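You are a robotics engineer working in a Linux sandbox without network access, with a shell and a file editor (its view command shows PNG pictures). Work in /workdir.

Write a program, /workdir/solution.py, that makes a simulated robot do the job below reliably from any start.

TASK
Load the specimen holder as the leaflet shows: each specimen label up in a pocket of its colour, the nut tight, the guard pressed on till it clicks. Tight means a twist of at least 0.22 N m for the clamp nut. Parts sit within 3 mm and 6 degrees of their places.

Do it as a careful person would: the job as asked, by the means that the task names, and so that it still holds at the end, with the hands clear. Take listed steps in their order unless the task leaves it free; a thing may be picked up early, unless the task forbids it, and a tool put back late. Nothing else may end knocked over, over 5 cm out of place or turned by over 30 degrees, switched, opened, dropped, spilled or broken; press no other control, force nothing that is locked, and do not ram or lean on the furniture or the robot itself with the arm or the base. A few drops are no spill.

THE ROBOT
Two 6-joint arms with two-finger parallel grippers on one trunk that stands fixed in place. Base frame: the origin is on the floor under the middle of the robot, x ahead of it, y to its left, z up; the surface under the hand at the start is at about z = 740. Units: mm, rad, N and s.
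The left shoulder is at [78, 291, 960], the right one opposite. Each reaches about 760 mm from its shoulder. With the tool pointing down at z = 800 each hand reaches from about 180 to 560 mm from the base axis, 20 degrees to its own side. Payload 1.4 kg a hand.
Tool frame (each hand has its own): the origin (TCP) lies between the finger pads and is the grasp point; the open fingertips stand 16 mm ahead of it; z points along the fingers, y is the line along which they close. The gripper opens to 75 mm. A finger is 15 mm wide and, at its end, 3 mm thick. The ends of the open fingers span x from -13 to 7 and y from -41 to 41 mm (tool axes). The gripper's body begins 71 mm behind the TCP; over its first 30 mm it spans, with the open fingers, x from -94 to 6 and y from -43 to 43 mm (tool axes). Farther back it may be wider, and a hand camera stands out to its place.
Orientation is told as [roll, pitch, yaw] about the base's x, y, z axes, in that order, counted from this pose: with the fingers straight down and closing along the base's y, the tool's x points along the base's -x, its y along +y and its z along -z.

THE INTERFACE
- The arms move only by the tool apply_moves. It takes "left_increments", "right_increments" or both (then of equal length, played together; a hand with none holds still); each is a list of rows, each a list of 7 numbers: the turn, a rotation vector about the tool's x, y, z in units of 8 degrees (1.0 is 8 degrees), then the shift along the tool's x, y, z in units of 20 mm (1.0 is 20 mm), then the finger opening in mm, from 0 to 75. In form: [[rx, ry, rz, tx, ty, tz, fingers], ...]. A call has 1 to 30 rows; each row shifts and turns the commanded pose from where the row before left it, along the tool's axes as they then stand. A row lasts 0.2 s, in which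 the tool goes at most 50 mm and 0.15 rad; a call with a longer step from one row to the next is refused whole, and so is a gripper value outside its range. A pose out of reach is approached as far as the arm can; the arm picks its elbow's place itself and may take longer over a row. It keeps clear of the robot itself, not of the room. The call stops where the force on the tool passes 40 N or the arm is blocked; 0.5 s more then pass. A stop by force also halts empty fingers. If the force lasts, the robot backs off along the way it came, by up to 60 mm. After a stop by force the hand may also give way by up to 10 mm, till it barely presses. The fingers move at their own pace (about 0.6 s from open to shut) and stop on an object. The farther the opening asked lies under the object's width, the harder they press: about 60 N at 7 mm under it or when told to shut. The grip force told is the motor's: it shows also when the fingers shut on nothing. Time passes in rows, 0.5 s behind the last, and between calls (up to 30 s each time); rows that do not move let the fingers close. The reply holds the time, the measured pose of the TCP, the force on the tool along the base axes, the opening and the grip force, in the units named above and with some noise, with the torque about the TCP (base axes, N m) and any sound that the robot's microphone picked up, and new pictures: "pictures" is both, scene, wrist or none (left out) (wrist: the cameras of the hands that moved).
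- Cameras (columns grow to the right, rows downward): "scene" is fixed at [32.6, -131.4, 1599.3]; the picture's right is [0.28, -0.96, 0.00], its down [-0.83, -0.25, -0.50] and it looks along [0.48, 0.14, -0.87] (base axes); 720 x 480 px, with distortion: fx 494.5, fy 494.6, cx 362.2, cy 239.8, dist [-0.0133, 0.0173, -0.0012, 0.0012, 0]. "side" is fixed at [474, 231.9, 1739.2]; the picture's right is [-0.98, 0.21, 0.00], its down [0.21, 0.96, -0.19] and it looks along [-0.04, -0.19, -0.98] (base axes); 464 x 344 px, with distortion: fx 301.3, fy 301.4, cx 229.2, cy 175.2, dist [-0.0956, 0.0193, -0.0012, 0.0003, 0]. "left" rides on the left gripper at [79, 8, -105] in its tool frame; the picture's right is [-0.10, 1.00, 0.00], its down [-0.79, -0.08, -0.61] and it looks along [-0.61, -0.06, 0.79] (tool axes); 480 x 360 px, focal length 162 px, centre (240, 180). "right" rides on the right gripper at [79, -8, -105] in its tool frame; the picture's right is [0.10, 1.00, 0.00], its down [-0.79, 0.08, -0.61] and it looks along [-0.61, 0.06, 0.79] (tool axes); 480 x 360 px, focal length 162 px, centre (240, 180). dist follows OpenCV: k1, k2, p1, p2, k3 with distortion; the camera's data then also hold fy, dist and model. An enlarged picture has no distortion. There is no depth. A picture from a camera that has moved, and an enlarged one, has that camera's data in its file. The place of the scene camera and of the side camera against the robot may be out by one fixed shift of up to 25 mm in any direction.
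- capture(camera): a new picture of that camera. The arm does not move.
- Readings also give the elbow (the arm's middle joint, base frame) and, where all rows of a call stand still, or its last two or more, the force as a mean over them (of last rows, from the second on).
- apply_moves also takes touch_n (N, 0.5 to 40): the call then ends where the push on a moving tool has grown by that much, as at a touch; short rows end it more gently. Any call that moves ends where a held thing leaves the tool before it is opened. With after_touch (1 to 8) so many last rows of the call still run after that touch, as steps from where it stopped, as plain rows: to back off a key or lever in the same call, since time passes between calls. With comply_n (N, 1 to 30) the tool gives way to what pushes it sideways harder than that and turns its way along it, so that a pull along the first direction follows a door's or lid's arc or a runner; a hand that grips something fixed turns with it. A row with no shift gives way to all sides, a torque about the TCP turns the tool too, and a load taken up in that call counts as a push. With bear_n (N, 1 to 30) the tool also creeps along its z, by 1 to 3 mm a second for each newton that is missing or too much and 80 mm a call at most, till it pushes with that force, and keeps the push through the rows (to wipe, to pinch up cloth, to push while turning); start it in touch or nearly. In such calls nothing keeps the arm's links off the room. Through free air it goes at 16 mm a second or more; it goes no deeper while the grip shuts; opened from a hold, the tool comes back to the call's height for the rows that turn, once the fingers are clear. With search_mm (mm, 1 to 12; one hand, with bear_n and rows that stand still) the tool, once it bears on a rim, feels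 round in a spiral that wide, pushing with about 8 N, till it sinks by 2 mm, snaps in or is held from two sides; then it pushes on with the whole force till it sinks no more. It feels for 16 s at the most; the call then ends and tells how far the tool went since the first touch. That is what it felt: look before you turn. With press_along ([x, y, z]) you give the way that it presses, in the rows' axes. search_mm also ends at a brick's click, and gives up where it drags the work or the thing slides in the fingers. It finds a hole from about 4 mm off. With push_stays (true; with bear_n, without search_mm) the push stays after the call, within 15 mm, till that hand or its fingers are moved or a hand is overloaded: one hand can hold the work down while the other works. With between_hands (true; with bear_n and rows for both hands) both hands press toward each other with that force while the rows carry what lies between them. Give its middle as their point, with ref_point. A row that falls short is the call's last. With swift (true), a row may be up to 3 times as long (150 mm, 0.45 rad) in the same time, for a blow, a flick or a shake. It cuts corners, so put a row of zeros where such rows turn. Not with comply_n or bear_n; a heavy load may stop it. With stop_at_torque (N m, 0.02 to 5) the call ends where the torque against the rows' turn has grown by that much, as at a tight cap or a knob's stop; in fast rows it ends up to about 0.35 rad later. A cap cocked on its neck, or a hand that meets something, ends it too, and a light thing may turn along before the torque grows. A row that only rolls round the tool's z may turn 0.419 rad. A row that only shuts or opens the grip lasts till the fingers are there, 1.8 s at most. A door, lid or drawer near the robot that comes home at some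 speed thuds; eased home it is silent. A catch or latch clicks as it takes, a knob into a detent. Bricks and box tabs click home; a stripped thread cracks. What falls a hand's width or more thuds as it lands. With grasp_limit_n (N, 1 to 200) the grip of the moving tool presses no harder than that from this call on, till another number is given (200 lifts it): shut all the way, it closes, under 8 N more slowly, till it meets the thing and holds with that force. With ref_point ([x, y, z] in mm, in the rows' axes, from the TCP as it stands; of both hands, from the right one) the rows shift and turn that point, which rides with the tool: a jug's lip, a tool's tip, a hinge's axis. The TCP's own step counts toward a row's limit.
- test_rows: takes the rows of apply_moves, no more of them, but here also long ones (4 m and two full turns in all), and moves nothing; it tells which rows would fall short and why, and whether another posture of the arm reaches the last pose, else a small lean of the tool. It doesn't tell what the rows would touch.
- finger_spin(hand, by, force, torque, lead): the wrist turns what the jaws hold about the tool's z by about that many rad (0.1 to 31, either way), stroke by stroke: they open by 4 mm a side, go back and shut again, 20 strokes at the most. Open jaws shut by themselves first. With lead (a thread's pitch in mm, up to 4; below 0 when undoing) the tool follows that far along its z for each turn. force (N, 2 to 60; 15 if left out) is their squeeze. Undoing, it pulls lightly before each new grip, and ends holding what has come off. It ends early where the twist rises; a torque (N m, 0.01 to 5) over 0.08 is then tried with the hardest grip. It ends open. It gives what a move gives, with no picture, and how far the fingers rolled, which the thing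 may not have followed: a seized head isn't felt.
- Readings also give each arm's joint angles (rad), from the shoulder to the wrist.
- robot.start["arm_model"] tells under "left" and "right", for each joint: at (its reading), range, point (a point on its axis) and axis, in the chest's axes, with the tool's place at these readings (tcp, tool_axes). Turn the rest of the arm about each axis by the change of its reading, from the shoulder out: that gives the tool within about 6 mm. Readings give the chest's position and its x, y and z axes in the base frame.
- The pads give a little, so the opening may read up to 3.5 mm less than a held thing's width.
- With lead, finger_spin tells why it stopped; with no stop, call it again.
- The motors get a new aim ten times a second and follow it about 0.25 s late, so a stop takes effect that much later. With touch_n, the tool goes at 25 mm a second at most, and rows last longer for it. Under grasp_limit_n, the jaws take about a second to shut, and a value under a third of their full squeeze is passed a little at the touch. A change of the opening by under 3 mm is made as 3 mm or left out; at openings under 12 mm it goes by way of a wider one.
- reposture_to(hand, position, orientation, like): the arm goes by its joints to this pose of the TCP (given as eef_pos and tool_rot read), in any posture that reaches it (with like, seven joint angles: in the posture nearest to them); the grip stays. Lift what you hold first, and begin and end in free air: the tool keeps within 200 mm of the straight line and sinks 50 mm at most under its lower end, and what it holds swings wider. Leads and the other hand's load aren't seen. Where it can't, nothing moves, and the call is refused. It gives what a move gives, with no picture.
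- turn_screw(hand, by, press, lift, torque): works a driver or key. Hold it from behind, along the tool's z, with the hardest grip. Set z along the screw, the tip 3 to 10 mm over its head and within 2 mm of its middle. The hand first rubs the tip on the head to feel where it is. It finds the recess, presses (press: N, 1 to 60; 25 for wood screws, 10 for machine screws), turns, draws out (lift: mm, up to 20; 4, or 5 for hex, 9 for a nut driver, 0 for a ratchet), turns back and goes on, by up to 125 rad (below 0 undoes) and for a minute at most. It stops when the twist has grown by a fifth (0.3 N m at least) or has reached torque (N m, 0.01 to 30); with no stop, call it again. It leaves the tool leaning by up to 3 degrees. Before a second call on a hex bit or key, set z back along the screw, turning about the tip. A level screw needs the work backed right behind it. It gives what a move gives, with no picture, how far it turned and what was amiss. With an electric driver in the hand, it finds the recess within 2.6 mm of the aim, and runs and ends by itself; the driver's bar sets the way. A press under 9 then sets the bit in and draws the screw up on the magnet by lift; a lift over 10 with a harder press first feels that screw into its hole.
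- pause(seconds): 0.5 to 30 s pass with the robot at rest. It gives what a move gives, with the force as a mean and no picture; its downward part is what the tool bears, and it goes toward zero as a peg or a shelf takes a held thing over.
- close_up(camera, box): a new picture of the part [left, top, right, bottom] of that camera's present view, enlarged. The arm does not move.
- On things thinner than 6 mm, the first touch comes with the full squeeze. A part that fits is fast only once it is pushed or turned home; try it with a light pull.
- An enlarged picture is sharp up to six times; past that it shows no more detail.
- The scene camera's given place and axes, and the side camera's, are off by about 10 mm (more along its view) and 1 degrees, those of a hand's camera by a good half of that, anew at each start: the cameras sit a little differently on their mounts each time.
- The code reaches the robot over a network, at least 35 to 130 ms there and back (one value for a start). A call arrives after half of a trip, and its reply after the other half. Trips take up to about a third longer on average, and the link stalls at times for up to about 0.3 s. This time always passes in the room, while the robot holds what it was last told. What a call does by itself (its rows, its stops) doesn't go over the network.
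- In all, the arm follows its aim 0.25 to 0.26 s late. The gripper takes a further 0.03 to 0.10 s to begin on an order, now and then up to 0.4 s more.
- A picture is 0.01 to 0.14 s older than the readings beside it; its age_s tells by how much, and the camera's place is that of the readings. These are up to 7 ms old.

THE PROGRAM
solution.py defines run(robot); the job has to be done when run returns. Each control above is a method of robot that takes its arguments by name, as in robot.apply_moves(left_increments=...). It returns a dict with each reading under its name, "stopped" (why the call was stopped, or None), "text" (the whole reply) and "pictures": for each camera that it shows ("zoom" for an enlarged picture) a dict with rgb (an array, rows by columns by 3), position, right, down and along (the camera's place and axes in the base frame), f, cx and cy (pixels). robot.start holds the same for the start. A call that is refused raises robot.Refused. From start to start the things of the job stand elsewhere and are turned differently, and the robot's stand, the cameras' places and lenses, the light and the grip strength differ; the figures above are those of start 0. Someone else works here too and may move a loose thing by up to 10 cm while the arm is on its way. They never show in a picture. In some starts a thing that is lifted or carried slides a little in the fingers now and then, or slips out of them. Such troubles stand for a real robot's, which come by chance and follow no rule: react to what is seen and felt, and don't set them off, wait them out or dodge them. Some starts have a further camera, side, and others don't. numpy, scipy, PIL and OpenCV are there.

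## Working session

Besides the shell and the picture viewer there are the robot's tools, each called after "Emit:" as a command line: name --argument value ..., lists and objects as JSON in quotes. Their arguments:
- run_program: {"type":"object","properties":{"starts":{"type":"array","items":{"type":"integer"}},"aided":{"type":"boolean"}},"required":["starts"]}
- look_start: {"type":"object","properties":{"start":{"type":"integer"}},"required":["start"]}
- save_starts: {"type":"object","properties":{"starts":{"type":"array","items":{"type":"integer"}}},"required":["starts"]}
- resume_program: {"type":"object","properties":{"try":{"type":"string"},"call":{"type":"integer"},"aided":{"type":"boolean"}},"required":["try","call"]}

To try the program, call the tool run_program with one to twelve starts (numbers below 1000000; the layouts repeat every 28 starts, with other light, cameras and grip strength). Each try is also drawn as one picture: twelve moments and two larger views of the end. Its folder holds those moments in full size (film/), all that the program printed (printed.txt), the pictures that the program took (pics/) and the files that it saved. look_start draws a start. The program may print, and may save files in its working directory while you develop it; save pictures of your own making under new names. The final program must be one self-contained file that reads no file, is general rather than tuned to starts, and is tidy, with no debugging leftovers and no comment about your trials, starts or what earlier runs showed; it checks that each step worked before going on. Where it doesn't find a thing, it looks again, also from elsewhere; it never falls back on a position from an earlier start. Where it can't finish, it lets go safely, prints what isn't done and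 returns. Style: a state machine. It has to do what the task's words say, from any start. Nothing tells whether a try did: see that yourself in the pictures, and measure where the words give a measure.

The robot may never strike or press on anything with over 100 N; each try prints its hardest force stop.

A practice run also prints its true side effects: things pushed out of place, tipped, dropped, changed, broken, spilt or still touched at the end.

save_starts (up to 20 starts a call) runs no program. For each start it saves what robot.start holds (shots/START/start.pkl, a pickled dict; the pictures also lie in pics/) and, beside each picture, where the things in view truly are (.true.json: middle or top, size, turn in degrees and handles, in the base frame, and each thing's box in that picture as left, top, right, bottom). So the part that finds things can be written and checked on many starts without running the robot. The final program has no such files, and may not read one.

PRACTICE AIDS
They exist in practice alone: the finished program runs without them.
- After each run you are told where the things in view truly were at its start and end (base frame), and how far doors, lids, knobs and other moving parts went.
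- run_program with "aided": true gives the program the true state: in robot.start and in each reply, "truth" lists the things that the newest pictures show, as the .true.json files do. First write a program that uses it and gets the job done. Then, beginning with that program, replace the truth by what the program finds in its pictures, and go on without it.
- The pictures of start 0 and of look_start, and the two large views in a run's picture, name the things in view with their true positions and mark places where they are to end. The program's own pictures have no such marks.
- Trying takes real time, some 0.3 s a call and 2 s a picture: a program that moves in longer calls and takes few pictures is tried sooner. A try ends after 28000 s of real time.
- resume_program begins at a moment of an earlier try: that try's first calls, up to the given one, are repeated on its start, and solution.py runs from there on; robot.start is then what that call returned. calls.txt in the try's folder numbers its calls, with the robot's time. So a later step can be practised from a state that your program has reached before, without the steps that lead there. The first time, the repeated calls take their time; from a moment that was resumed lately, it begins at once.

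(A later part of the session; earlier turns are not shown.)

```bash
cd /workdir && cat src/f_spot.py src/g_world.py
```

```text
# ----------------------------------------------------------------------------
# Finding parts anywhere in a picture
# ----------------------------------------------------------------------------

TABLE = 740.0
ARM_FOOT = np.array([60.0, 300.0])
GRID = 2.5
GROUND = np.stack(np.meshgrid(np.arange(100, 950, GRID), np.arange(-650, 780, GRID), indexing="ij"), -1)


def stands_out(fit, name):
    """Whether a dark part is evenly dark within its outline and has bright table all round it."""
    kind, view = KINDS[name], fit.view
    body, around = np.zeros((2, view.height, view.width), np.uint8)
    hull = carry(fit.T, np.vstack([circle(kind.radius - 1, z) for z in (1, kind.height - 2)]))
    size = view.f[0] * kind.radius / fit.T[2, 3]
    view.cover(hull, around, 3.5 + 0.4 * size)
    around &= 1 - view.cover(hull, body.copy(), 2 + 0.15 * size)
    inside, outside = (view.maps[..., LUM][(m > 0) & (view.hidden == 0)] for m in (view.cover(hull, body), around))
    return min(len(inside), len(outside)) > 10 and np.percentile(outside, 20) > 1.35 * np.median(inside)


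def looks_right(name, fit):
    """Whether a fitted outline has enough edges under it and the colours of such a part."""
    if fit.support < {"disc": 0.5, "nut": 0.5, "black": 0.8, "guard": 0.8}.get(name, 0.62):
        return False
    if name in TINT:
        label, top = fit.colour(circle(5.5, 24)), fit.colour(circle(11.5, 24))
        tinted = {"red": top[RED] > 0.12, "green": top[GREEN] > 0.06 and top[RED] < 0,
                  "black": abs(top[RED]) < 0.05 and top[GREEN] < 0.06}[name]
        return tinted and label[LUM] > 1.15 * top[LUM] + 0.1 and label[LUM] > 0.5
    if name == "guard":
        middle, rim = fit.colour(circle(4, 21)), fit.colour(circle(10, 19))
        return rim[LUM] < 0.7 and middle[LUM] < min(0.7, 1.7 * rim[LUM] + 0.1) and np.abs(middle[1:]).max() < 0.06
    if name == "nut":
        top = fit.colour(circle(13, 14))
        return top[GOLD] > max(0.15, top[RED])
    if name == "plate":
        top = fit.colour(np.array([[x, y, PLATE_TOP] for x in (-74, -64, 64, 74) for y in (-74, -64, 64, 74)]))
        return top[LUM] < 0.75 and top[GOLD] < -0.03 and top[GOLD] < -0.8 * top[GREEN]
    if name == "disc":
        rings = {c: fit.colour(np.vstack([circle(18.7, DISC_TOP, p) for k, p in POCKETS if k == c])) for c in TINT}
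        return not rings["red"][RED] < rings["green"][RED] + 0.06
    top = fit.colour(circle(40, 6))
    return top[LUM] > 0.3 and np.abs(top[1:]).max() < 0.1


def blobs(view):
    """Names and places of coloured or dark patches that have about the size of a small part."""
    level, red, green, gold = np.moveaxis(view.smooth, 2, 0)
    around = cv2.morphologyEx(level.copy(), cv2.MORPH_CLOSE, np.ones((int(0.15 * view.f[0]) | 1,) * 2, np.uint8))
    masks = [(["red"], (red > 0.1) & (red > gold)), (["nut"], (gold > 0.13) & (gold > red)),
             (["green"], green > 0.06), (["green"], green > 0.15),
             (["black", "guard"], level < 0.75 * around), (["black", "guard"], level < 0.5 * around)]
    for names, mask in masks:
        mask = cv2.morphologyEx((mask & (view.hidden == 0)).astype(np.uint8), cv2.MORPH_OPEN, np.ones((2, 2), np.uint8))
        for contour in cv2.findContours(mask, cv2.RETR_LIST, cv2.CHAIN_APPROX_SIMPLE)[0]:
            moments = cv2.moments(cv2.convexHull(contour))
            if moments["m00"] < 12 or cv2.contourArea(contour, True) > 0:
                continue
            pixel = np.array([moments["m10"], moments["m01"]]) / moments["m00"]
            for name in names:
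                kind = KINDS[name]
                place = view.at_height(pixel, TABLE + kind.height / 2)[:2]
                hull = np.vstack([circle(kind.radius, TABLE + z, place) for z in (0, kind.height)])
                area = cv2.contourArea(cv2.convexHull(view.project(hull).astype(np.float32)))
                if 0.4 * area < moments["m00"] < 2.0 * area:
                    yield name, place, 0.0


def peaks(score, floor, number):
    score = score.copy()
    for _ in range(number):
        i, j = np.unravel_index(score.argmax(), score.shape)
        if score[i, j] < floor:
            return
        yield i, j
        score[max(i - 12, 0):i + 13, max(j - 12, 0):j + 13] = 0


def outlines(view):
    """Names, places and yaws at which the table, seen from above, shows the rim of a large part."""
    points = carry(inv(view.T), np.dstack([GROUND, np.full(GROUND.shape[:2], TABLE + 10)]))
    pixels = view.image(points)
    shown = cv2.erode((view.shows(pixels) & (points[..., 2] > 30)).astype(np.uint8), np.ones((3, 3), np.uint8))
    level = cv2.GaussianBlur(sample(view.smooth[..., LUM].copy(), pixels), (0, 0), 0.8)
    slope = (cv2.Sobel(level, cv2.CV_32F, 0, 1) + 1j * cv2.Sobel(level, cv2.CV_32F, 1, 0)) / 8 * shown
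    way = slope / (np.abs(slope) + 1e-6)

    def correlate(field, places, ways):
        kernel = np.zeros((105, 105), np.complex64)
        np.add.at(kernel, tuple(np.rint([places.real / GRID + 52, places.imag / GRID + 52]).astype(int)), ways / len(ways))
        return sum(cv2.filter2D(part(field).astype(np.float32), -1, cv2.GaussianBlur(part(kernel), (0, 0), 0.8),
                                borderType=cv2.BORDER_CONSTANT) for part in (np.real, np.imag))

    ring = np.exp(2j * np.pi * np.arange(180) / 180)
    for name in ("disc", "pressure plate"):
        score = correlate(way ** 2 * np.tanh(np.abs(slope) / 0.008), KINDS[name].radius * ring, ring ** 2)
        for i, j in peaks(score, 0.2, 4):
            yield name, GROUND[i, j], 0.0
    normals = np.repeat(1j ** np.arange(4), 60)
    square = normals * (PLATE_HALF + 1j * np.tile(np.linspace(-80, 80, 60), 4))
    yaws = rad(np.arange(0, 90, 6))
    field = way * np.tanh(np.abs(slope) / 0.03)
    scores = np.array([correlate(field, square * np.exp(1j * yaw), normals * np.exp(1j * yaw)) for yaw in yaws])
    for i, j in peaks(scores.max(0), 0.25, 3):
        yield "plate", GROUND[i, j], yaws[scores[:, i, j].argmax()]


def spot(view, tilt):
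    """The parts that stand on the table in a picture whose tilt is known that well: (name, fit), best first."""
    found = []
    for name, place, yaw in [*blobs(view), *outlines(view)]:
        T = inv(view.T) @ standing(*place, TABLE, yaw)
        distance, kind = norm(T[:3, 3]), KINDS[name]
        size = view.f[0] * kind.radius / distance
        if norm(np.abs(place) - ARM_FOOT) > 800 or view.T[2, 3] - TABLE < 0.3 * distance or size < 3.5:
            continue
        fit = Fit(view, kind.shape, T)
        rise = 2 + tilt * norm(view.T[:2, 3] - place)
        doubt = np.diag([tilt, tilt, 0.1, 12, 12, rise]) ** 2
        if name == "disc":
            fit.spin(rad(np.arange(0, 180, 7.5))).slide(0.1 * size)
        elif name != "plate":
            fit.slide(0.1 * size + 3)
        fit.refine(doubt, (0.06 * size + 3, 3, 2))
        if fit.share > 0.55 and looks_right(name, fit) and (name not in ("black", "guard") or stands_out(fit, name)):
            found.append((name, fit))
    kept = []
    for name, fit in sorted(found, key=lambda f: (-KINDS[f[0]].radius, -f[1].support)):
        if all(norm((inv(other.T) @ fit.T)[:2, 3]) > max(KINDS[big].radius, 20) for big, other in kept):
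            kept.append((name, fit))
    return kept


# ----------------------------------------------------------------------------
# What is known of the room, and how pictures add to it
# ----------------------------------------------------------------------------

ON_TABLE = np.array([0.002, 0.002, 0.3, 60.0, 60.0, 0.3])
GRASP_POINT = np.array([0.0, 0.0, 11.0])
NUDGE = np.array([0.06, 0.06, 0.08, 5.0, 5.0, 4.0])


def box(xs, ys, zs):
    return np.array([[x, y, z] for x in xs for y in ys for z in zs], float)


def hand_pieces(opening):
    """The gripper and its camera as convex pieces, in the tool's frame."""
    g = opening / 2
    sections = [box((back, front), (g, g + thick), (z,))
                for z, back, front, thick in ((16, -4, 7, 3), (-6, -24, 7, 9), (-40, -56, 6, 28), (-58, -78, 6, 36))]
    fingers = [np.vstack(pair) * [1, way, 1] for pair in zip(sections, sections[1:]) for way in (-1, 1)]
    camera = carry(pose(rotm([0, -0.66, 0]), [79, 0, -105]), box((-8, 8), (-22, 22), (-32, 0)))
    return fingers + [box((-85, 0), (-48, 48), (-71, -58)), box((-94, 6), (-43, 43), (-101, -71)),
                      box((-80, -8), (-36, 36), (-190, -101)), camera]


def link_pieces(arm):
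    joints = carry(arm.footing(), arm.chain.frames(arm.q + arm.error())[2])
    corners = 38 * box(*[(-1, 1)] * 3)
    return [np.vstack([a + corners, b + corners]) for a, b in zip(joints[:4], joints[1:5])]


class Camera:
    def __init__(self, name, start, belief, arm=None):
        self.name, self.arm, self.lens = name, arm, View(start["pictures"][name])
        if arm:
            self.mount = belief.add(inv(arm.told) @ self.lens.told, [0.012] * 3 + [5.0] * 3)
        else:
            self.mount = belief.add(self.lens.told, [0.018] * 3 + [18.0, 18.0, 25.0])
        self.unknowns = [self.mount] + (arm.unknowns if arm else [])
        self.white, self.calibrated = None, False

    def pose(self):
        return self.arm.tool() @ self.mount.value if self.arm else self.mount.value

    def frame(self, points):
        """The box of the camera's picture that just holds these points."""
        size = np.array([self.lens.width, self.lens.height])
        pixels = self.lens.image(carry(inv(self.pose()), points)).clip(0, size)
        half = size / 2 * np.clip((np.ptp(pixels, axis=0) / size).max(), 1 / 5, 1)
        middle = np.clip((pixels.min(0) + pixels.max(0)) / 2, half, size - half)
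        return [int(round(v)) for v in (*(middle - half), *(middle + half))]


class Part:
    """place is the part's pose on its parent: the arm that holds it, the part that it sits on, or None for the table."""

    def __init__(self, name, place):
        self.name, self.kind, self.place = name, KINDS[name], place
        self.parent, self.grip, self.failed_moves = None, None, []
        self.sightings, self.pin_votes = {}, np.zeros(2)

    @property
    def held(self):
        return isinstance(self.parent, Arm)

    @property
    def unknowns(self):
        return [self.place] + (self.parent.unknowns if self.parent else [])

    @property
    def sure(self):
        """Whether it has been seen from two places at least and, if it is the plate, its pins as well."""
        return len(self.sightings) > 1 and (self.name != "plate" or np.ptp(self.pin_votes) > 0.2)

    @property
    def pin_yaw(self):
        return self.pin_votes.argmax() * np.pi / 2

    def pose(self):
        return self.parent.pose() @ self.place.value if self.parent else self.place.value

    def hull(self, margin=0.0):
        radius = self.kind.radius * (1.4 if self.name == "plate" else 1.0) + margin
        rings = [circle(radius, z, count=12) for z in (-margin, self.kind.solids[0][2])]
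        return carry(self.pose(), np.vstack(rings + [(self.kind.height + margin) * UP]))


class World:
    def __init__(self, robot):
        self.robot, self.belief = robot, Belief()
        self.arms = {hand: Arm(robot, hand, self.belief) for hand in ("left", "right")}
        self.cameras = {name: Camera(name, robot.start, self.belief, self.arms.get(name))
                        for name in ("scene", "side", "left", "right") if name in robot.start["pictures"]}
        self.parts, self.cleared = [], [np.array([[200.0, -40], [200, 40], [300, 0]])]

    def all(self, name):
        """The parts of a kind: those in hand or in place, and then the ones seen most often."""
        parts = [part for part in self.parts if part.name == name and part.sightings]
        return sorted(parts, key=lambda p: (p.parent is None, not p.sure, -sum(p.sightings.values())))[:KINDS[name].number]

    def one(self, name):
        return next(iter(self.all(name)), None)

    def known(self):
        return [part for name in KINDS for part in self.all(name)]

    def missing(self):
        return [name for name, kind in KINDS.items() if sum(part.sure for part in self.all(name)) < kind.number]

    def attach(self, part, parent, sigmas, adjust=lambda T: T):
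        """Hands a part over to a new parent; adjust tells how that changes its pose on the parent."""
        self.belief.redefine(part.place, lambda: adjust(inv(parent.pose()) @ part.pose() if parent else part.pose()),
                             part.unknowns + (parent.unknowns if parent else []), sigmas)
        part.parent = parent

    def lose(self, part):
        """Takes a part to be anywhere on the table round about, until it is seen again."""
        T = part.pose()
        self.attach(part, None, ON_TABLE, lambda _: standing(T[0, 3], T[1, 3], TABLE, yaw_of(T)))
        part.sightings = {}

    def look(self, camera, points=None):
        """A new picture, enlarged on these points if they are given, with the robot masked in it."""
        if points is None:
            view = View(self.robot.capture(camera=camera.name)["pictures"][camera.name], camera.white)
            camera.white = view.white
        else:
            view = View(self.robot.close_up(camera=camera.name, box=camera.frame(points))["pictures"]["zoom"], camera.white)
        view.camera = camera
        return self.masked(view)

    def masked(self, view):
        view.T, view.hidden[:] = view.camera.pose(), 0
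        for arm in self.arms.values():
            own = arm is view.camera.arm
            for piece in [carry(arm.tool(), piece) for piece in hand_pieces(arm.opening)] + ([] if own else link_pieces(arm)):
                points = carry(inv(view.T), piece)
                if points[:, 2].min() > 20:
                    view.cover(points, view.hidden, 0.006 * view.f[0] + 1)
        return view

    def take(self, view, predict, unknowns, fit, size, period=2 * np.pi, trial=False):
        """Feeds a fit to the filter, allowing for the errors of the model; or only tells how unlikely it is."""
        T, doubt = self.belief.doubt(predict, unknowns)
        yaw = yaw_of(inv(fit.T) @ T)
        D = standing(0, 0, 0, yaw - wrap(yaw, period) if period else yaw)
        seen, M = fit.T @ D, np.kron(np.eye(2), D[:3, :3])
        eye = inv(seen)[:3, 3]
        pixels, across = view.f[0] * size / norm(eye), 0.15 + 0.3 * norm(eye) / view.f[0]
        floor = np.diag([0.004 + 0.4 / pixels] * 2 + [0.003 + 0.3 / pixels if period else 10.0] + [across] * 3) ** 2
        floor[3:, 3:] += np.outer(eye, eye) * (0.002 + 0.3 / pixels) ** 2
        soften = np.linalg.inv(np.eye(6) + M.T @ fit.info @ M @ floor)
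        information, pull = soften @ M.T @ fit.info @ M, soften @ M.T @ fit.pull
        if trial:
            miss = twist(inv(seen) @ T)
            return miss @ np.linalg.solve(np.eye(6) + information @ doubt, information @ miss)
        self.belief.update(predict, unknowns, seen, information, pull)
        view.T = view.camera.pose()

    def take_part(self, view, part, fit, trial=False):
        return self.take(view, lambda: inv(view.camera.pose()) @ part.pose(), view.camera.unknowns + part.unknowns,
                         fit, part.kind.radius, part.kind.period, trial)

    def calibrate(self, arm):
        """Finds where the hand's camera sits from the fingers that it shows."""
        camera = self.cameras[arm.hand]
        view = self.look(camera, carry(arm.tool(), box((-40, 10), (-62, 62), (-30, 30))))
        view.hidden[:] = 0
        T, doubt = self.belief.doubt(lambda: inv(camera.mount.value), [camera.mount])
        spread = np.sqrt(np.trace(doubt[3:, 3:])) * view.f[0] / norm(T[:3, 3])
        fit = Fit(view, fingers_shape(arm.opening), T).slide(1.6 * spread + 3).refine(doubt * 2, (0.4 * spread + 4, 8, 5, 3), T)
        if fit.support > 0.7:
            self.take(view, lambda: inv(camera.mount.value), [camera.mount], fit, 40.0)
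        return fit.support > 0.7

    def outline_of(self, part):
        """The part's shape, less what the parts around it hide."""
        back = inv(part.pose())
        others = [(carry(back, other.pose()[:3, 3]), other.kind.solids) for other in self.known() if other is not part]

        def shape(o):
            part.kind.shape(o)
            if part.name == "plate" and part.sure:
                pins_shape(o, part.pin_yaw)
            for centre, solids in others:
                for radius, low, high in solids if norm(centre) < 220 else ():
                    o.solid(radius, centre[2] + low, centre[2] + high, centre[:2])
        return shape

    def measure(self, view, part, support=0.65):
        """Fits a part where it should be or, failing that, a little way off. Tells whether it was found."""
        expected, doubt = self.belief.doubt(lambda: inv(view.camera.pose()) @ part.pose(), view.camera.unknowns + part.unknowns)
        nudge = NUDGE * ([0.03, 0.03, 1, 1, 1, 0.1] if part.parent is None else 1)
        guesses, fits = [(expected, 0.1 * nudge), (expected, nudge)], []
        for angle in (-0.18, 0.18, -0.36, 0.36) if part.held else ():
            guesses.append((expected @ inv(part.place.value) @ turned(part.place.value, [0, angle, 0], GRASP_POINT), nudge))
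        for T, extra in guesses:
            wide = 1.5 * doubt + np.diag(extra) ** 2
            spread = view.f[0] / norm(T[:3, 3]) * np.sqrt(np.linalg.eigvalsh(wide[3:, 3:])[-1])
            fit = Fit(view, self.outline_of(part), T)
            if T[2, 3] < 40 or len(fit.lay_out()[0]) < 10:
                return False
            fit.slide(2.5 * spread + 2)
            if part.name == "nut":
                fit.spin(rad(np.arange(-9, 12, 3.75)))
                T = T @ standing(0, 0, 0, yaw_of(inv(T) @ fit.T))
            fits.append(fit.refine(wide, (min(0.5 * spread, 10) + 3, 4, 3), T))
            if fit.support > (0.85 if len(fits) < 2 else 0.72):
                break
        fit = max(fits, key=lambda f: f.support + 0.1 * (f is fits[0]))
        if fit.support < support or fit.count < 20:
            return False
        if self.take_part(view, part, fit, trial=True) > 30:
            self.belief.loosen(part.place, np.hypot(nudge, twist(inv(expected) @ fit.T) * (part.parent is not None)))
        self.take_part(view, part, fit)
        self.note(view, part, fit)
        return True

    def note(self, view, part, fit):
        part.sightings[tuple(np.rint(view.told[:3, 3] / 70))] = fit.support
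        if part.name == "plate" and not any(other.name == "disc" and other.parent for other in self.parts):
            self.count_pins(view, part)

    def count_pins(self, view, plate):
        """Votes for the two sides of the plate that show a bright dot with dark all round it."""
        T, level = inv(view.T) @ plate.pose(), view.maps[..., LUM].copy()
        for k in range(4):
            centre = PIN_OFFSET * rotm([0, 0, k * np.pi / 2])[:2, 0]
            dot, ring = (view.image(carry(T, circle(radius, PIN_TOP - 1, centre, 12))) for radius in (1.5, 11.0))
            if view.shows(dot).all():
                plate.pin_votes[k % 2] += max(0.0, sample(level, dot[None]).max() - np.percentile(sample(level, ring[None]), 80) - 0.05)

    def search(self, view):
        """Looks a picture over for parts that stand on the table, and matches them with the known ones."""
        for part in self.known():
            if part.held or part.parent and self.one("plate"):
                view.cover(carry(inv(view.T), part.hull(3.0)), view.hidden, 2.0)
        for _ in range(2):
            doubt = self.belief.doubt(view.camera.pose, view.camera.unknowns)[1]
            tilt, before = np.sqrt(np.linalg.eigvalsh(doubt[:3, :3])[-1]) + 0.003, view.T
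            found, waiting = spot(view, tilt), [part for part in self.parts if part.parent is None]
            if tilt < 0.03:
                break
            self.match(view, [sighting for sighting in found if sighting[0] != "guard"], list(waiting))
            if norm(rotv(before[:3, :3].T @ view.T[:3, :3])) < 0.02:
                break
        for name, fit in self.match(view, found, waiting):
            x, y = view.at_height(view.image(fit.T[:3, 3]), TABLE)[:2]
            if all(norm(other.pose()[:2, 3] - (x, y)) > other.kind.radius + 5 for other in self.known()
                   if other.sure or other.kind.radius > KINDS[name].radius):
                part = Part(name, self.belief.add(standing(x, y, TABLE, yaw_of(view.T @ fit.T)), ON_TABLE))
                self.parts.append(part)
                self.take_part(view, part, fit)
                self.note(view, part, fit)

    def match(self, view, found, parts):
        """Takes in the sightings that agree with known parts, the surest first, and returns the others."""
        found = list(found)
        for _ in range(len(found)):
            cost = np.array([[min(self.take_part(view, part, fit, trial=True), 40) if part.name == name else 40
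                              for part in parts] for name, fit in found]).reshape(len(found), len(parts))
            pairs = [(i, j) for i, j in zip(*linear_sum_assignment(cost)) if cost[i, j] < 40]
            if not pairs:
                break
            i, j = min(pairs, key=lambda pair: cost[pair] + 15 * parts[pair[1]].kind.number - parts[pair[1]].kind.radius / 5)
            part, fit = parts.pop(j), found.pop(i)[1]
            self.take_part(view, part, fit)
            self.note(view, part, fit)
        return found
```

```bash
cd /workdir && cat src/h_plan.py src/i_hands.py
```

```text
# ----------------------------------------------------------------------------
# Planning: how to hold a part, and how to get there
# ----------------------------------------------------------------------------

TILTS, AZIMUTHS = rad(np.arange(-10, 71, 5)), rad(np.arange(0, 360, 10))
PLATFORM_FRONT, PLATFORM_TOP = 135.0, 905.0
SPARE_OPENING = 18.0
Stroke = namedtuple("Stroke", "worth arm tilt azimuths")


def hand_points(opening):
    """Points all over the hand, in the tool's frame, and the room that each needs."""
    share = np.linspace(0, 1, 5)
    blend = np.stack([1 - share, share], 1)
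    skin = np.abs(box(*[share - 0.5] * 3)).max(1) > 0.49
    points = np.vstack([np.einsum("ia,jb,kc,abcx->ijkx", blend, blend, blend, piece.reshape(2, 2, 2, 3)).reshape(-1, 3)[skin]
                        for piece in hand_pieces(opening)])
    return points, 1.0 + 0.06 * (16 - points[:, 2])


def hold_pose(position, grip, tilt, azimuth):
    """The tool's pose for holding an upright part whose underside is at this position."""
    T = tool_pose(position, azimuth, tilt)
    return shifted(T, (grip[1] + 5 * np.cos(tilt) + max(7 * np.sin(tilt), -4 * np.sin(tilt))) * UP - T[:3, :3] @ GRASP_POINT)


def within_reach(arm, T, margin=0.06):
    """The pose, drawn back toward the arm's foot as far as it takes."""
    inward = unit((arm.chain.points[0] - T[:3, 3]) * [1, 1, 0])
    for distance in np.arange(0, 200, 4.0):
        if arm.solve(shifted(T, distance * inward), margin) is not None:
            return shifted(T, distance * inward)
    raise Trouble(f"the {arm.hand} arm cannot get near that place")


class Room:
    """The obstacles as they are known now. Beyond the area that the parts take up there may be unknown ones."""

    def __init__(self, world, without=None):
        self.world = world
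        parts = [part for part in world.known() if not part.held]
        self.things = [(inv(part.pose()), part.name == "plate", part.kind.solids) for part in parts if part is not without]
        corners = np.vstack([part.hull()[:, :2] for part in parts if part.sure] + world.cleared)
        self.corners = cv2.convexHull(corners.astype(np.float32))[:, 0].astype(float)
        sides = np.roll(self.corners, -1, 0) - self.corners
        self.normals = sides[:, ::-1] * [1, -1] / norm(sides, axis=1)[:, None]

    def outside(self, points):
        return (points[:, :2] @ self.normals.T - (self.corners * self.normals).sum(1)).max(1)

    def gaps(self, points):
        """How far each point is from the table, the robot's platform and the parts."""
        gaps = np.minimum(points[:, 2] - TABLE, np.maximum(points[:, 0] - PLATFORM_FRONT, points[:, 2] - PLATFORM_TOP))
        low, high = points.min(0) - 150, points.max(0) + 150
        for back, square, solids in self.things:
            centre = -back[:3, 3] @ back[:3, :3]
            if (centre > low).all() and (centre < high).all():
                x, y, z = carry(back, points).T
                across = np.maximum(np.abs(x), np.abs(y)) if square else np.hypot(x, y)
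                for radius, _, top in solids + ([(PIN_OFFSET + 4, 0, PIN_TOP)] if square else []):
                    gaps = np.minimum(gaps, np.maximum(across - radius, z - top))
        return gaps

    def strain(self, arm, T, hand, slack=0.0):
        """How awkward a pose of the tool is; infinite if it is out of reach or blocked."""
        q = arm.solve(T, 0.03 - 0.005 * slack)
        if q is None:
            return np.inf
        points, needed = carry(T, hand[0]), hand[1]
        spare = self.gaps(points) - needed + slack
        if spare.min() < 0:
            return np.inf
        stray = self.outside(points[::3]) - 18 - 92 * np.clip((points[::3, 2] - TABLE - 95) / 30, 0, 1)
        tilt = np.arccos(np.clip(-T[2, 2], -1, 1))
        return (((tilt - rad(10)) / rad(22)) ** 2 + (q[5] / rad(70)) ** 2 + 5 * np.exp(-arm.chain.margin(q) / 0.12)
                + 4 * np.exp(-(spare + 2 * np.maximum(4 - needed, 0) * 2).min() / 5) + (max(stray.max(), 0) / 10) ** 2)

    def strains(self, arm, position, grip):
        """The strain of holding a part there, for each tilt and azimuth."""
        hand, bearing = hand_points(grip[0] + SPARE_OPENING), heading(position - arm.chain.points[0])
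        table = np.full((len(TILTS), len(AZIMUTHS)), np.inf)
        if norm((position - arm.chain.points[0])[:2]) < 790:
            for k in np.flatnonzero(np.abs(wrap(AZIMUTHS - bearing)) < rad(95)):
                table[:, k] = [self.strain(arm, hold_pose(position, grip, tilt, AZIMUTHS[k]), hand) for tilt in TILTS]
        return table

    def stroke(self, arm, position, grip):
        """The best way for this arm's hand to go round a part, clockwise."""
        hand, bearing = hand_points(grip[0] + 14), heading(position - arm.chain.points[0])
        azimuths, best = bearing + rad(np.arange(98, -99, -7)), Stroke(-np.inf, arm, 0.0, [])
        for tilt in TILTS[2:]:
            strains = np.array([self.strain(arm, hold_pose(position, grip, tilt, azimuth), hand) for azimuth in azimuths])
            awkward = strains > min(strains.min(), 20) + 5
            usable = (np.cumsum(awkward) == np.cumsum(awkward)[strains.argmin()]) & ~awkward
            if usable.sum() > 2 and usable.sum() - strains[usable].mean() > best.worth:
                best = Stroke(usable.sum() - strains[usable].mean(), arm, tilt, azimuths[usable])
        return best

    def free_places(self, radius, near, count):
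        """Places on the table, among the parts, with room for a part of this radius; those by the given point first."""
        places = np.append(GROUND[::6, ::6].reshape(-1, 2), np.full((GROUND[::6, ::6].size // 2, 1), TABLE), 1)
        spare = -self.outside(places) + 10
        for back, square, solids in self.things:
            x, y, _ = np.abs(carry(back, places)).T
            gap = np.hypot(np.maximum(x - PLATE_HALF, 0), np.maximum(y - PLATE_HALF, 0)) if square else np.hypot(x, y) - solids[0][0]
            spare = np.minimum(spare, gap - 12)
        spare = np.minimum(spare, places[:, 0] - 230 + radius) - radius
        chosen = []
        for i in np.argsort(norm(places[:, :2] - near[:2], axis=1) - 2 * np.minimum(spare, 20)):
            if spare[i] > 0 and len(chosen) < count and all(norm(places[i] - other) > 55 for other in chosen):
                chosen.append(places[i])
        return chosen

    def way(self, arm, goal, held=None):
        """Joint angles that lead up, across and down to the goal, as low as is safe."""
        points = hand_points(max(arm.opening, arm.jaws))[0][::2]
        if held:
            points = np.vstack([points, carry(inv(arm.tool()), held.hull())])
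        start = arm.tool()
        for level in np.arange(min(start[2, 3], goal[2, 3]), 1100, 15.0):
            ends = [within_reach(arm, shifted(T, (level - T[2, 3]) * UP)) if level > T[2, 3] else T for T in (start, goal)]
            across = line(arm, *ends, 30.0)
            swept = np.vstack([carry(arm.tool(q), points) for q in across])
            if self.gaps(swept).min() > 16 and (swept[self.outside(swept) > 50, 2] > TABLE + 115).all():
                up, down = line(arm, start, ends[0], 20.0), line(arm, ends[1], goal, 20.0)
                return up + up[-1:] + across[1:] + down[:1] * (len(down) > 1) + down
        raise Trouble(f"there is no free way for the {arm.hand} arm")


def line(arm, A, B, pace):
    """Joint angles that take the tool from one pose to another along a straight line."""
    first, last = arm.solve(A, -1.0), arm.solve(B)
    if first is None or last is None:
        raise Trouble(f"that place is out of the {arm.hand} arm's reach")
    count = int(np.ceil(max(norm(B[:3, 3] - A[:3, 3]), 260 * np.abs(last - first).max()) / pace))
    path = [first]
    for s in (np.arange(count) + 1) / max(count, 1):
        eased = first + s * (last - first)
        q = arm.solve(pose(arm.tool(eased)[:3, :3], (1 - s) * A[:3, 3] + s * B[:3, 3]))
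        path.append(eased if q is None else q)
    return path


class Move:
    """One way to carry a part: with which arm, grip and tilt, from which azimuth, and to which pose."""

    def __init__(self, cost, arm=None, grip=None, tilt=0.0, azimuth=0.0, target=None, final=True):
        self.cost, self.arm, self.grip, self.tilt, self.azimuth = cost, arm, grip, tilt, azimuth
        self.target, self.final = target, final


class Planner:
    def __init__(self, world, part):
        self.part, self.tables = part, {}
        self.before, self.after = Room(world), Room(world, without=part)
        self.ways = [(arm, grip) for arm in world.arms.values() for grip in part.kind.grips]

    def table(self, arm, grip, T):
        key = arm.hand, grip, tuple(T[:3, 3])
        if key not in self.tables:
            here = np.allclose(T[:3, 3], self.part.pose()[:3, 3])
            table = (self.before if here else self.after).strains(arm, T[:3, 3], grip) + 2.0 * self.part.kind.grips.index(grip)
            for move in self.part.failed_moves:
                if here and move.arm is arm:
                    table += 6 * np.exp(-((TILTS[:, None] - move.tilt) / 0.25) ** 2 - (wrap(AZIMUTHS - move.azimuth) / 0.6) ** 2)
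            self.tables[key] = table
        return self.tables[key]

    def direct(self, source, target):
        """The best single move. A round part may be turned at will, the disc only by half turns."""
        best, turn = Move(np.inf), int(round((yaw_of(target) - yaw_of(source)) / AZIMUTHS[1]))
        for arm, grip in self.ways:
            picking = self.table(arm, grip, source)
            if np.isfinite(picking).any():
                placing = self.table(arm, grip, target)
                if self.part.kind.period:
                    placing = np.minimum(np.roll(placing, -turn, 1), np.roll(placing, len(AZIMUTHS) // 2 - turn, 1))
                total = picking + 1.5 * (placing if self.part.kind.period else placing.min(1, keepdims=True))
                i, k = np.unravel_index(total.argmin(), total.shape)
                if total[i, k] < best.cost:
                    best = Move(total[i, k], arm, grip, TILTS[i], AZIMUTHS[k], target)
        return best

    def plan(self, seats, detour):
        """The best move to one of the seats or, if that saves more than the cost of a detour, to a free place."""
        source = self.part.pose()
        best = min((self.direct(source, seat) for seat in seats), key=lambda move: move.cost)
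        if best.cost < detour + 3:
            return best
        middle = np.array([400.0, 0.0, 0.0])
        radius, yaws = self.part.kind.radius, AZIMUTHS[:18] if self.part.kind.period else [0.0]
        for place in self.after.free_places(radius, middle, 4) + self.after.free_places(radius, source[:3, 3] * 0.8 + middle * 0.2, 2):
            for yaw in yaws:
                stop = standing(*place, yaw_of(source) + yaw)
                first = self.direct(source, stop)
                if first.cost * 0.7 + detour < best.cost:
                    first.cost = 0.7 * first.cost + detour + min(self.direct(stop, seat).cost for seat in seats)
                    first.final = False
                    best = min(best, first, key=lambda move: move.cost)
        return best


# ----------------------------------------------------------------------------
# What the hands do
# ----------------------------------------------------------------------------

class Hands:
    def __init__(self, world):
        self.world = world

    def held_by(self, arm):
        return next((part for part in self.world.parts if part.parent is arm), None)

    def travel(self, arm, goal):
        arm.follow(Room(self.world).way(arm, within_reach(arm, goal), self.held_by(arm)))

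    def step(self, arm, goal, pace=10.0):
        arm.follow(line(arm, arm.tool(), within_reach(arm, goal, 0.02), pace))

    def lift(self, arm, height):
        self.step(arm, shifted(arm.tool(), height * UP))

    def park(self, arm):
        home = tool_pose(arm.chain.points[0] * [1, 1, 0] + [190, 0, 1000], 0.0, 0.0)
        if norm(arm.tool()[:3, 3] - home[:3, 3]) > 40:
            self.travel(arm, home)

    def make_way_for(self, arm):
        for other in self.world.arms.values():
            if other is not arm:
                self.park(other)

    def middle(self):
        places = [part.pose()[:3, 3] for part in self.world.known()]
        return np.mean(places, 0) if places else np.array([450.0, 0.0, TABLE])

    def scan_from_above(self, enlarged=False):
        """Searches the pictures of the fixed cameras, with both arms out of the way."""
        self.make_way_for(None)
        for camera in self.world.cameras.values():
            if camera.arm is None:
                self.world.search(self.world.look(camera))
                for offset in ([-60, -170, 0], [60, 170, 0]) if enlarged else ():
                    self.world.search(self.world.look(camera, self.middle() + offset + circle(260, 0)))

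    def scan_with(self, arm, reach=300.0, pan=0.0, tilt=0.0):
        """Searches the table with a hand's camera, held high."""
        self.make_way_for(arm)
        foot, camera = arm.chain.points[0] * [1, 1, 0], self.world.cameras[arm.hand]
        bearing = heading(self.middle() - foot)
        self.travel(arm, tool_pose(foot + [reach * np.cos(bearing), reach * np.sin(bearing), 940], bearing + pan, tilt))
        view = self.world.look(camera)
        if not camera.calibrated and not self.held_by(arm):
            camera.calibrated = self.world.calibrate(arm)
        self.world.search(self.world.masked(view))

    def scan_near(self, arm):
        """Searches round about where the hand is."""
        self.travel(arm, pose(arm.tool()[:3, :3], [*arm.tool()[:2, 3], TABLE + 130]))
        self.world.search(self.world.look(self.world.cameras[arm.hand]))

    def observe(self, arm, parts, margin=12.0, others=()):
        """Takes a picture, enlarged on these parts, and returns which of them and of the others it shows."""
        view = self.world.look(self.world.cameras[arm.hand], np.vstack([part.hull(margin) for part in parts]))
        return [part for part in (*others, *parts) if self.world.measure(view, part)]

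    def check_grip(self, arm, width):
        if not width - 5 < arm.opening < width + 3:
            raise Trouble(f"the {arm.hand} fingers stand at {arm.opening:.0f} mm, not at {width:.0f}")

    def reach_for(self, part, move):
        """Brings the open fingers round a part."""
        arm, (width, tips) = move.arm, move.grip
        over = min(high for _, _, high in part.kind.solids if high > tips) - tips + 8

        def goal(lift):
            return shifted(hold_pose(part.pose()[:3, 3], move.grip, move.tilt, move.azimuth), lift * UP)

        self.make_way_for(arm)
        arm.jaws = width + SPARE_OPENING
        for go, lift, margin in ((self.travel, over + 40, 35.0), (self.step, over, 12.0)):
            go(arm, goal(lift))
            if not self.observe(arm, [part], margin):
                self.world.lose(part)
                raise Trouble(f"the {part.name} is not where it was")
        arm.settle(within_reach(arm, goal(over), 0.02), GRASP_POINT, across=3.0, upward=6.0, turn=0.05)
        self.step(arm, goal(0), 6.0)
        if arm.settle(within_reach(arm, goal(0), 0.02), GRASP_POINT, across=1.5, upward=2.0, turn=0.035)[2] < -6:
            raise Trouble(f"the hand cannot get down to the {part.name}")

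    def grasp(self, arm, part, grip):
        def squeezed(T):
            middle = carry(T, [0, 0, grip[1] + 8])
            return shifted(turned(T, swing(T[:3, 2], unit(T[:3, 2] * [1, 0, 1])), middle), [0, -middle[1], 0])

        arm.grip(0)
        self.check_grip(arm, grip[0])
        if part.parent is None:
            self.world.cleared.append(part.hull()[:, :2])
        self.world.attach(part, arm, [0.012, 0.012, 0.03, 0.6, 0.6, 0.6], squeezed)
        part.grip, arm.load = grip, part.kind.weight

    def best_turn(self, part, target):
        """The turn about its own axis with which the held part is best put at the target."""
        room, hand = Room(self.world), hand_points(part.grip[0] + 10)
        turns = [standing(0, 0, 0, yaw) for yaw in ([0.0, np.pi] if part.kind.period else AZIMUTHS)]
        for slack in (0.0, 4.0):
            strains = [room.strain(part.parent, target @ turn @ inv(part.place.value), hand, slack) for turn in turns]
            if np.isfinite(strains).any():
                return turns[np.argmin(strains)]
        raise Trouble(f"the {part.name} cannot be put there as it is held")

    def bring(self, part, target, heights, marks):
        """Brings the held part over a target, which is given as a function, and aims it by the marks that lie there."""
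        arm, seen = part.parent, []

        def goal(lift):
            return shifted(target(), lift * UP) @ inv(part.place.value)

        for go, lift in zip((self.travel, self.step), heights):
            go(arm, goal(lift))
            self.check_grip(arm, part.grip[0])
            seen += self.observe(arm, [*marks[:1], part], others=marks[:0:-1])
            if marks and not set(marks) & set(seen):
                self.world.lose(marks[-1])
                raise Trouble(f"the {marks[0].name} is not where it was")
        if part not in seen:
            raise Trouble(f"the {part.name} is not held as it should be")
        arm.settle(within_reach(arm, goal(heights[-1]), 0.02), part.place.value[:3, 3], upward=2.5)

    def bear_down(self, part, target, force=0.0, via=()):
        """Leads the held part to the target and adds a push. Returns where the part stays, from the target."""
        arm, path = part.parent, []
        poses = [arm.tool()] + [within_reach(arm, T @ inv(part.place.value), 0.0) for T in (*via, target)]
        for A, B in zip(poses, poses[1:]):
            path += line(arm, A, B, 3.0)
        aims, _ = arm.aims_for(path)
        push = arm.give(path[-1], -force * UP)
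        arm.send(aims + [aims[-1] + share * push for share in ((0.35, 0.7, 1, 1, 1) if force else (1, 1))])
        self.check_grip(arm, part.grip[0])
        return (part.pose() - target)[:3, 3]

    def feel_in(self, part, mouth, play):
        """Taps the held part down, each time at the likeliest place left, until it sinks below the mouth."""
        places = box(*[np.arange(-5, 5.1, 0.5)] * 2, [0.0])
        catches = np.exp(-(norm(places[:, None] - places, axis=2) / play) ** 2 / 2)
        chance, via = (1 + (norm(places, axis=1) / 2.5) ** 2) ** -3, []
        for _ in range(14):
            above = shifted(mouth, places[np.argmax(catches @ chance)] + 4 * UP)
            stays = self.bear_down(part, shifted(above, -12 * UP), via=via + [above])
            if stays[2] < 4.5:
                return
            tried = (part.pose() - mouth)[:3, 3] * [1, 1, 0]
            chance *= 1 - 0.9 * np.exp(-(norm(places - tried, axis=1) / (1.2 * play)) ** 4)
            via = [shifted(mouth, tried + 4 * UP)]
        raise Trouble(f"the {part.name} does not go in")

    def open_fingers(self, arm, width):
        arm.load = 0.0
        arm.press(0)
        arm.grip(width + 14)
        arm.resync()

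    def let_go(self, part, base, place=None):
        """Opens the fingers. The part is taken to come to rest on the base at that place, or right below where it is."""
        arm = part.parent
        sigmas = [0.012, 0.012, 0.02, 1.0, 1.0, 1.0] if base else [0.002, 0.002, 0.02, 1.2, 1.2, 0.4]
        self.world.attach(part, base, sigmas, lambda T: standing(*(place or (T[0, 3], T[1, 3], TABLE)), yaw_of(T)))
        self.open_fingers(arm, part.grip[0])

    def withdraw(self, arm, part):
        self.lift(arm, part.kind.height - part.grip[1] + 20)
```

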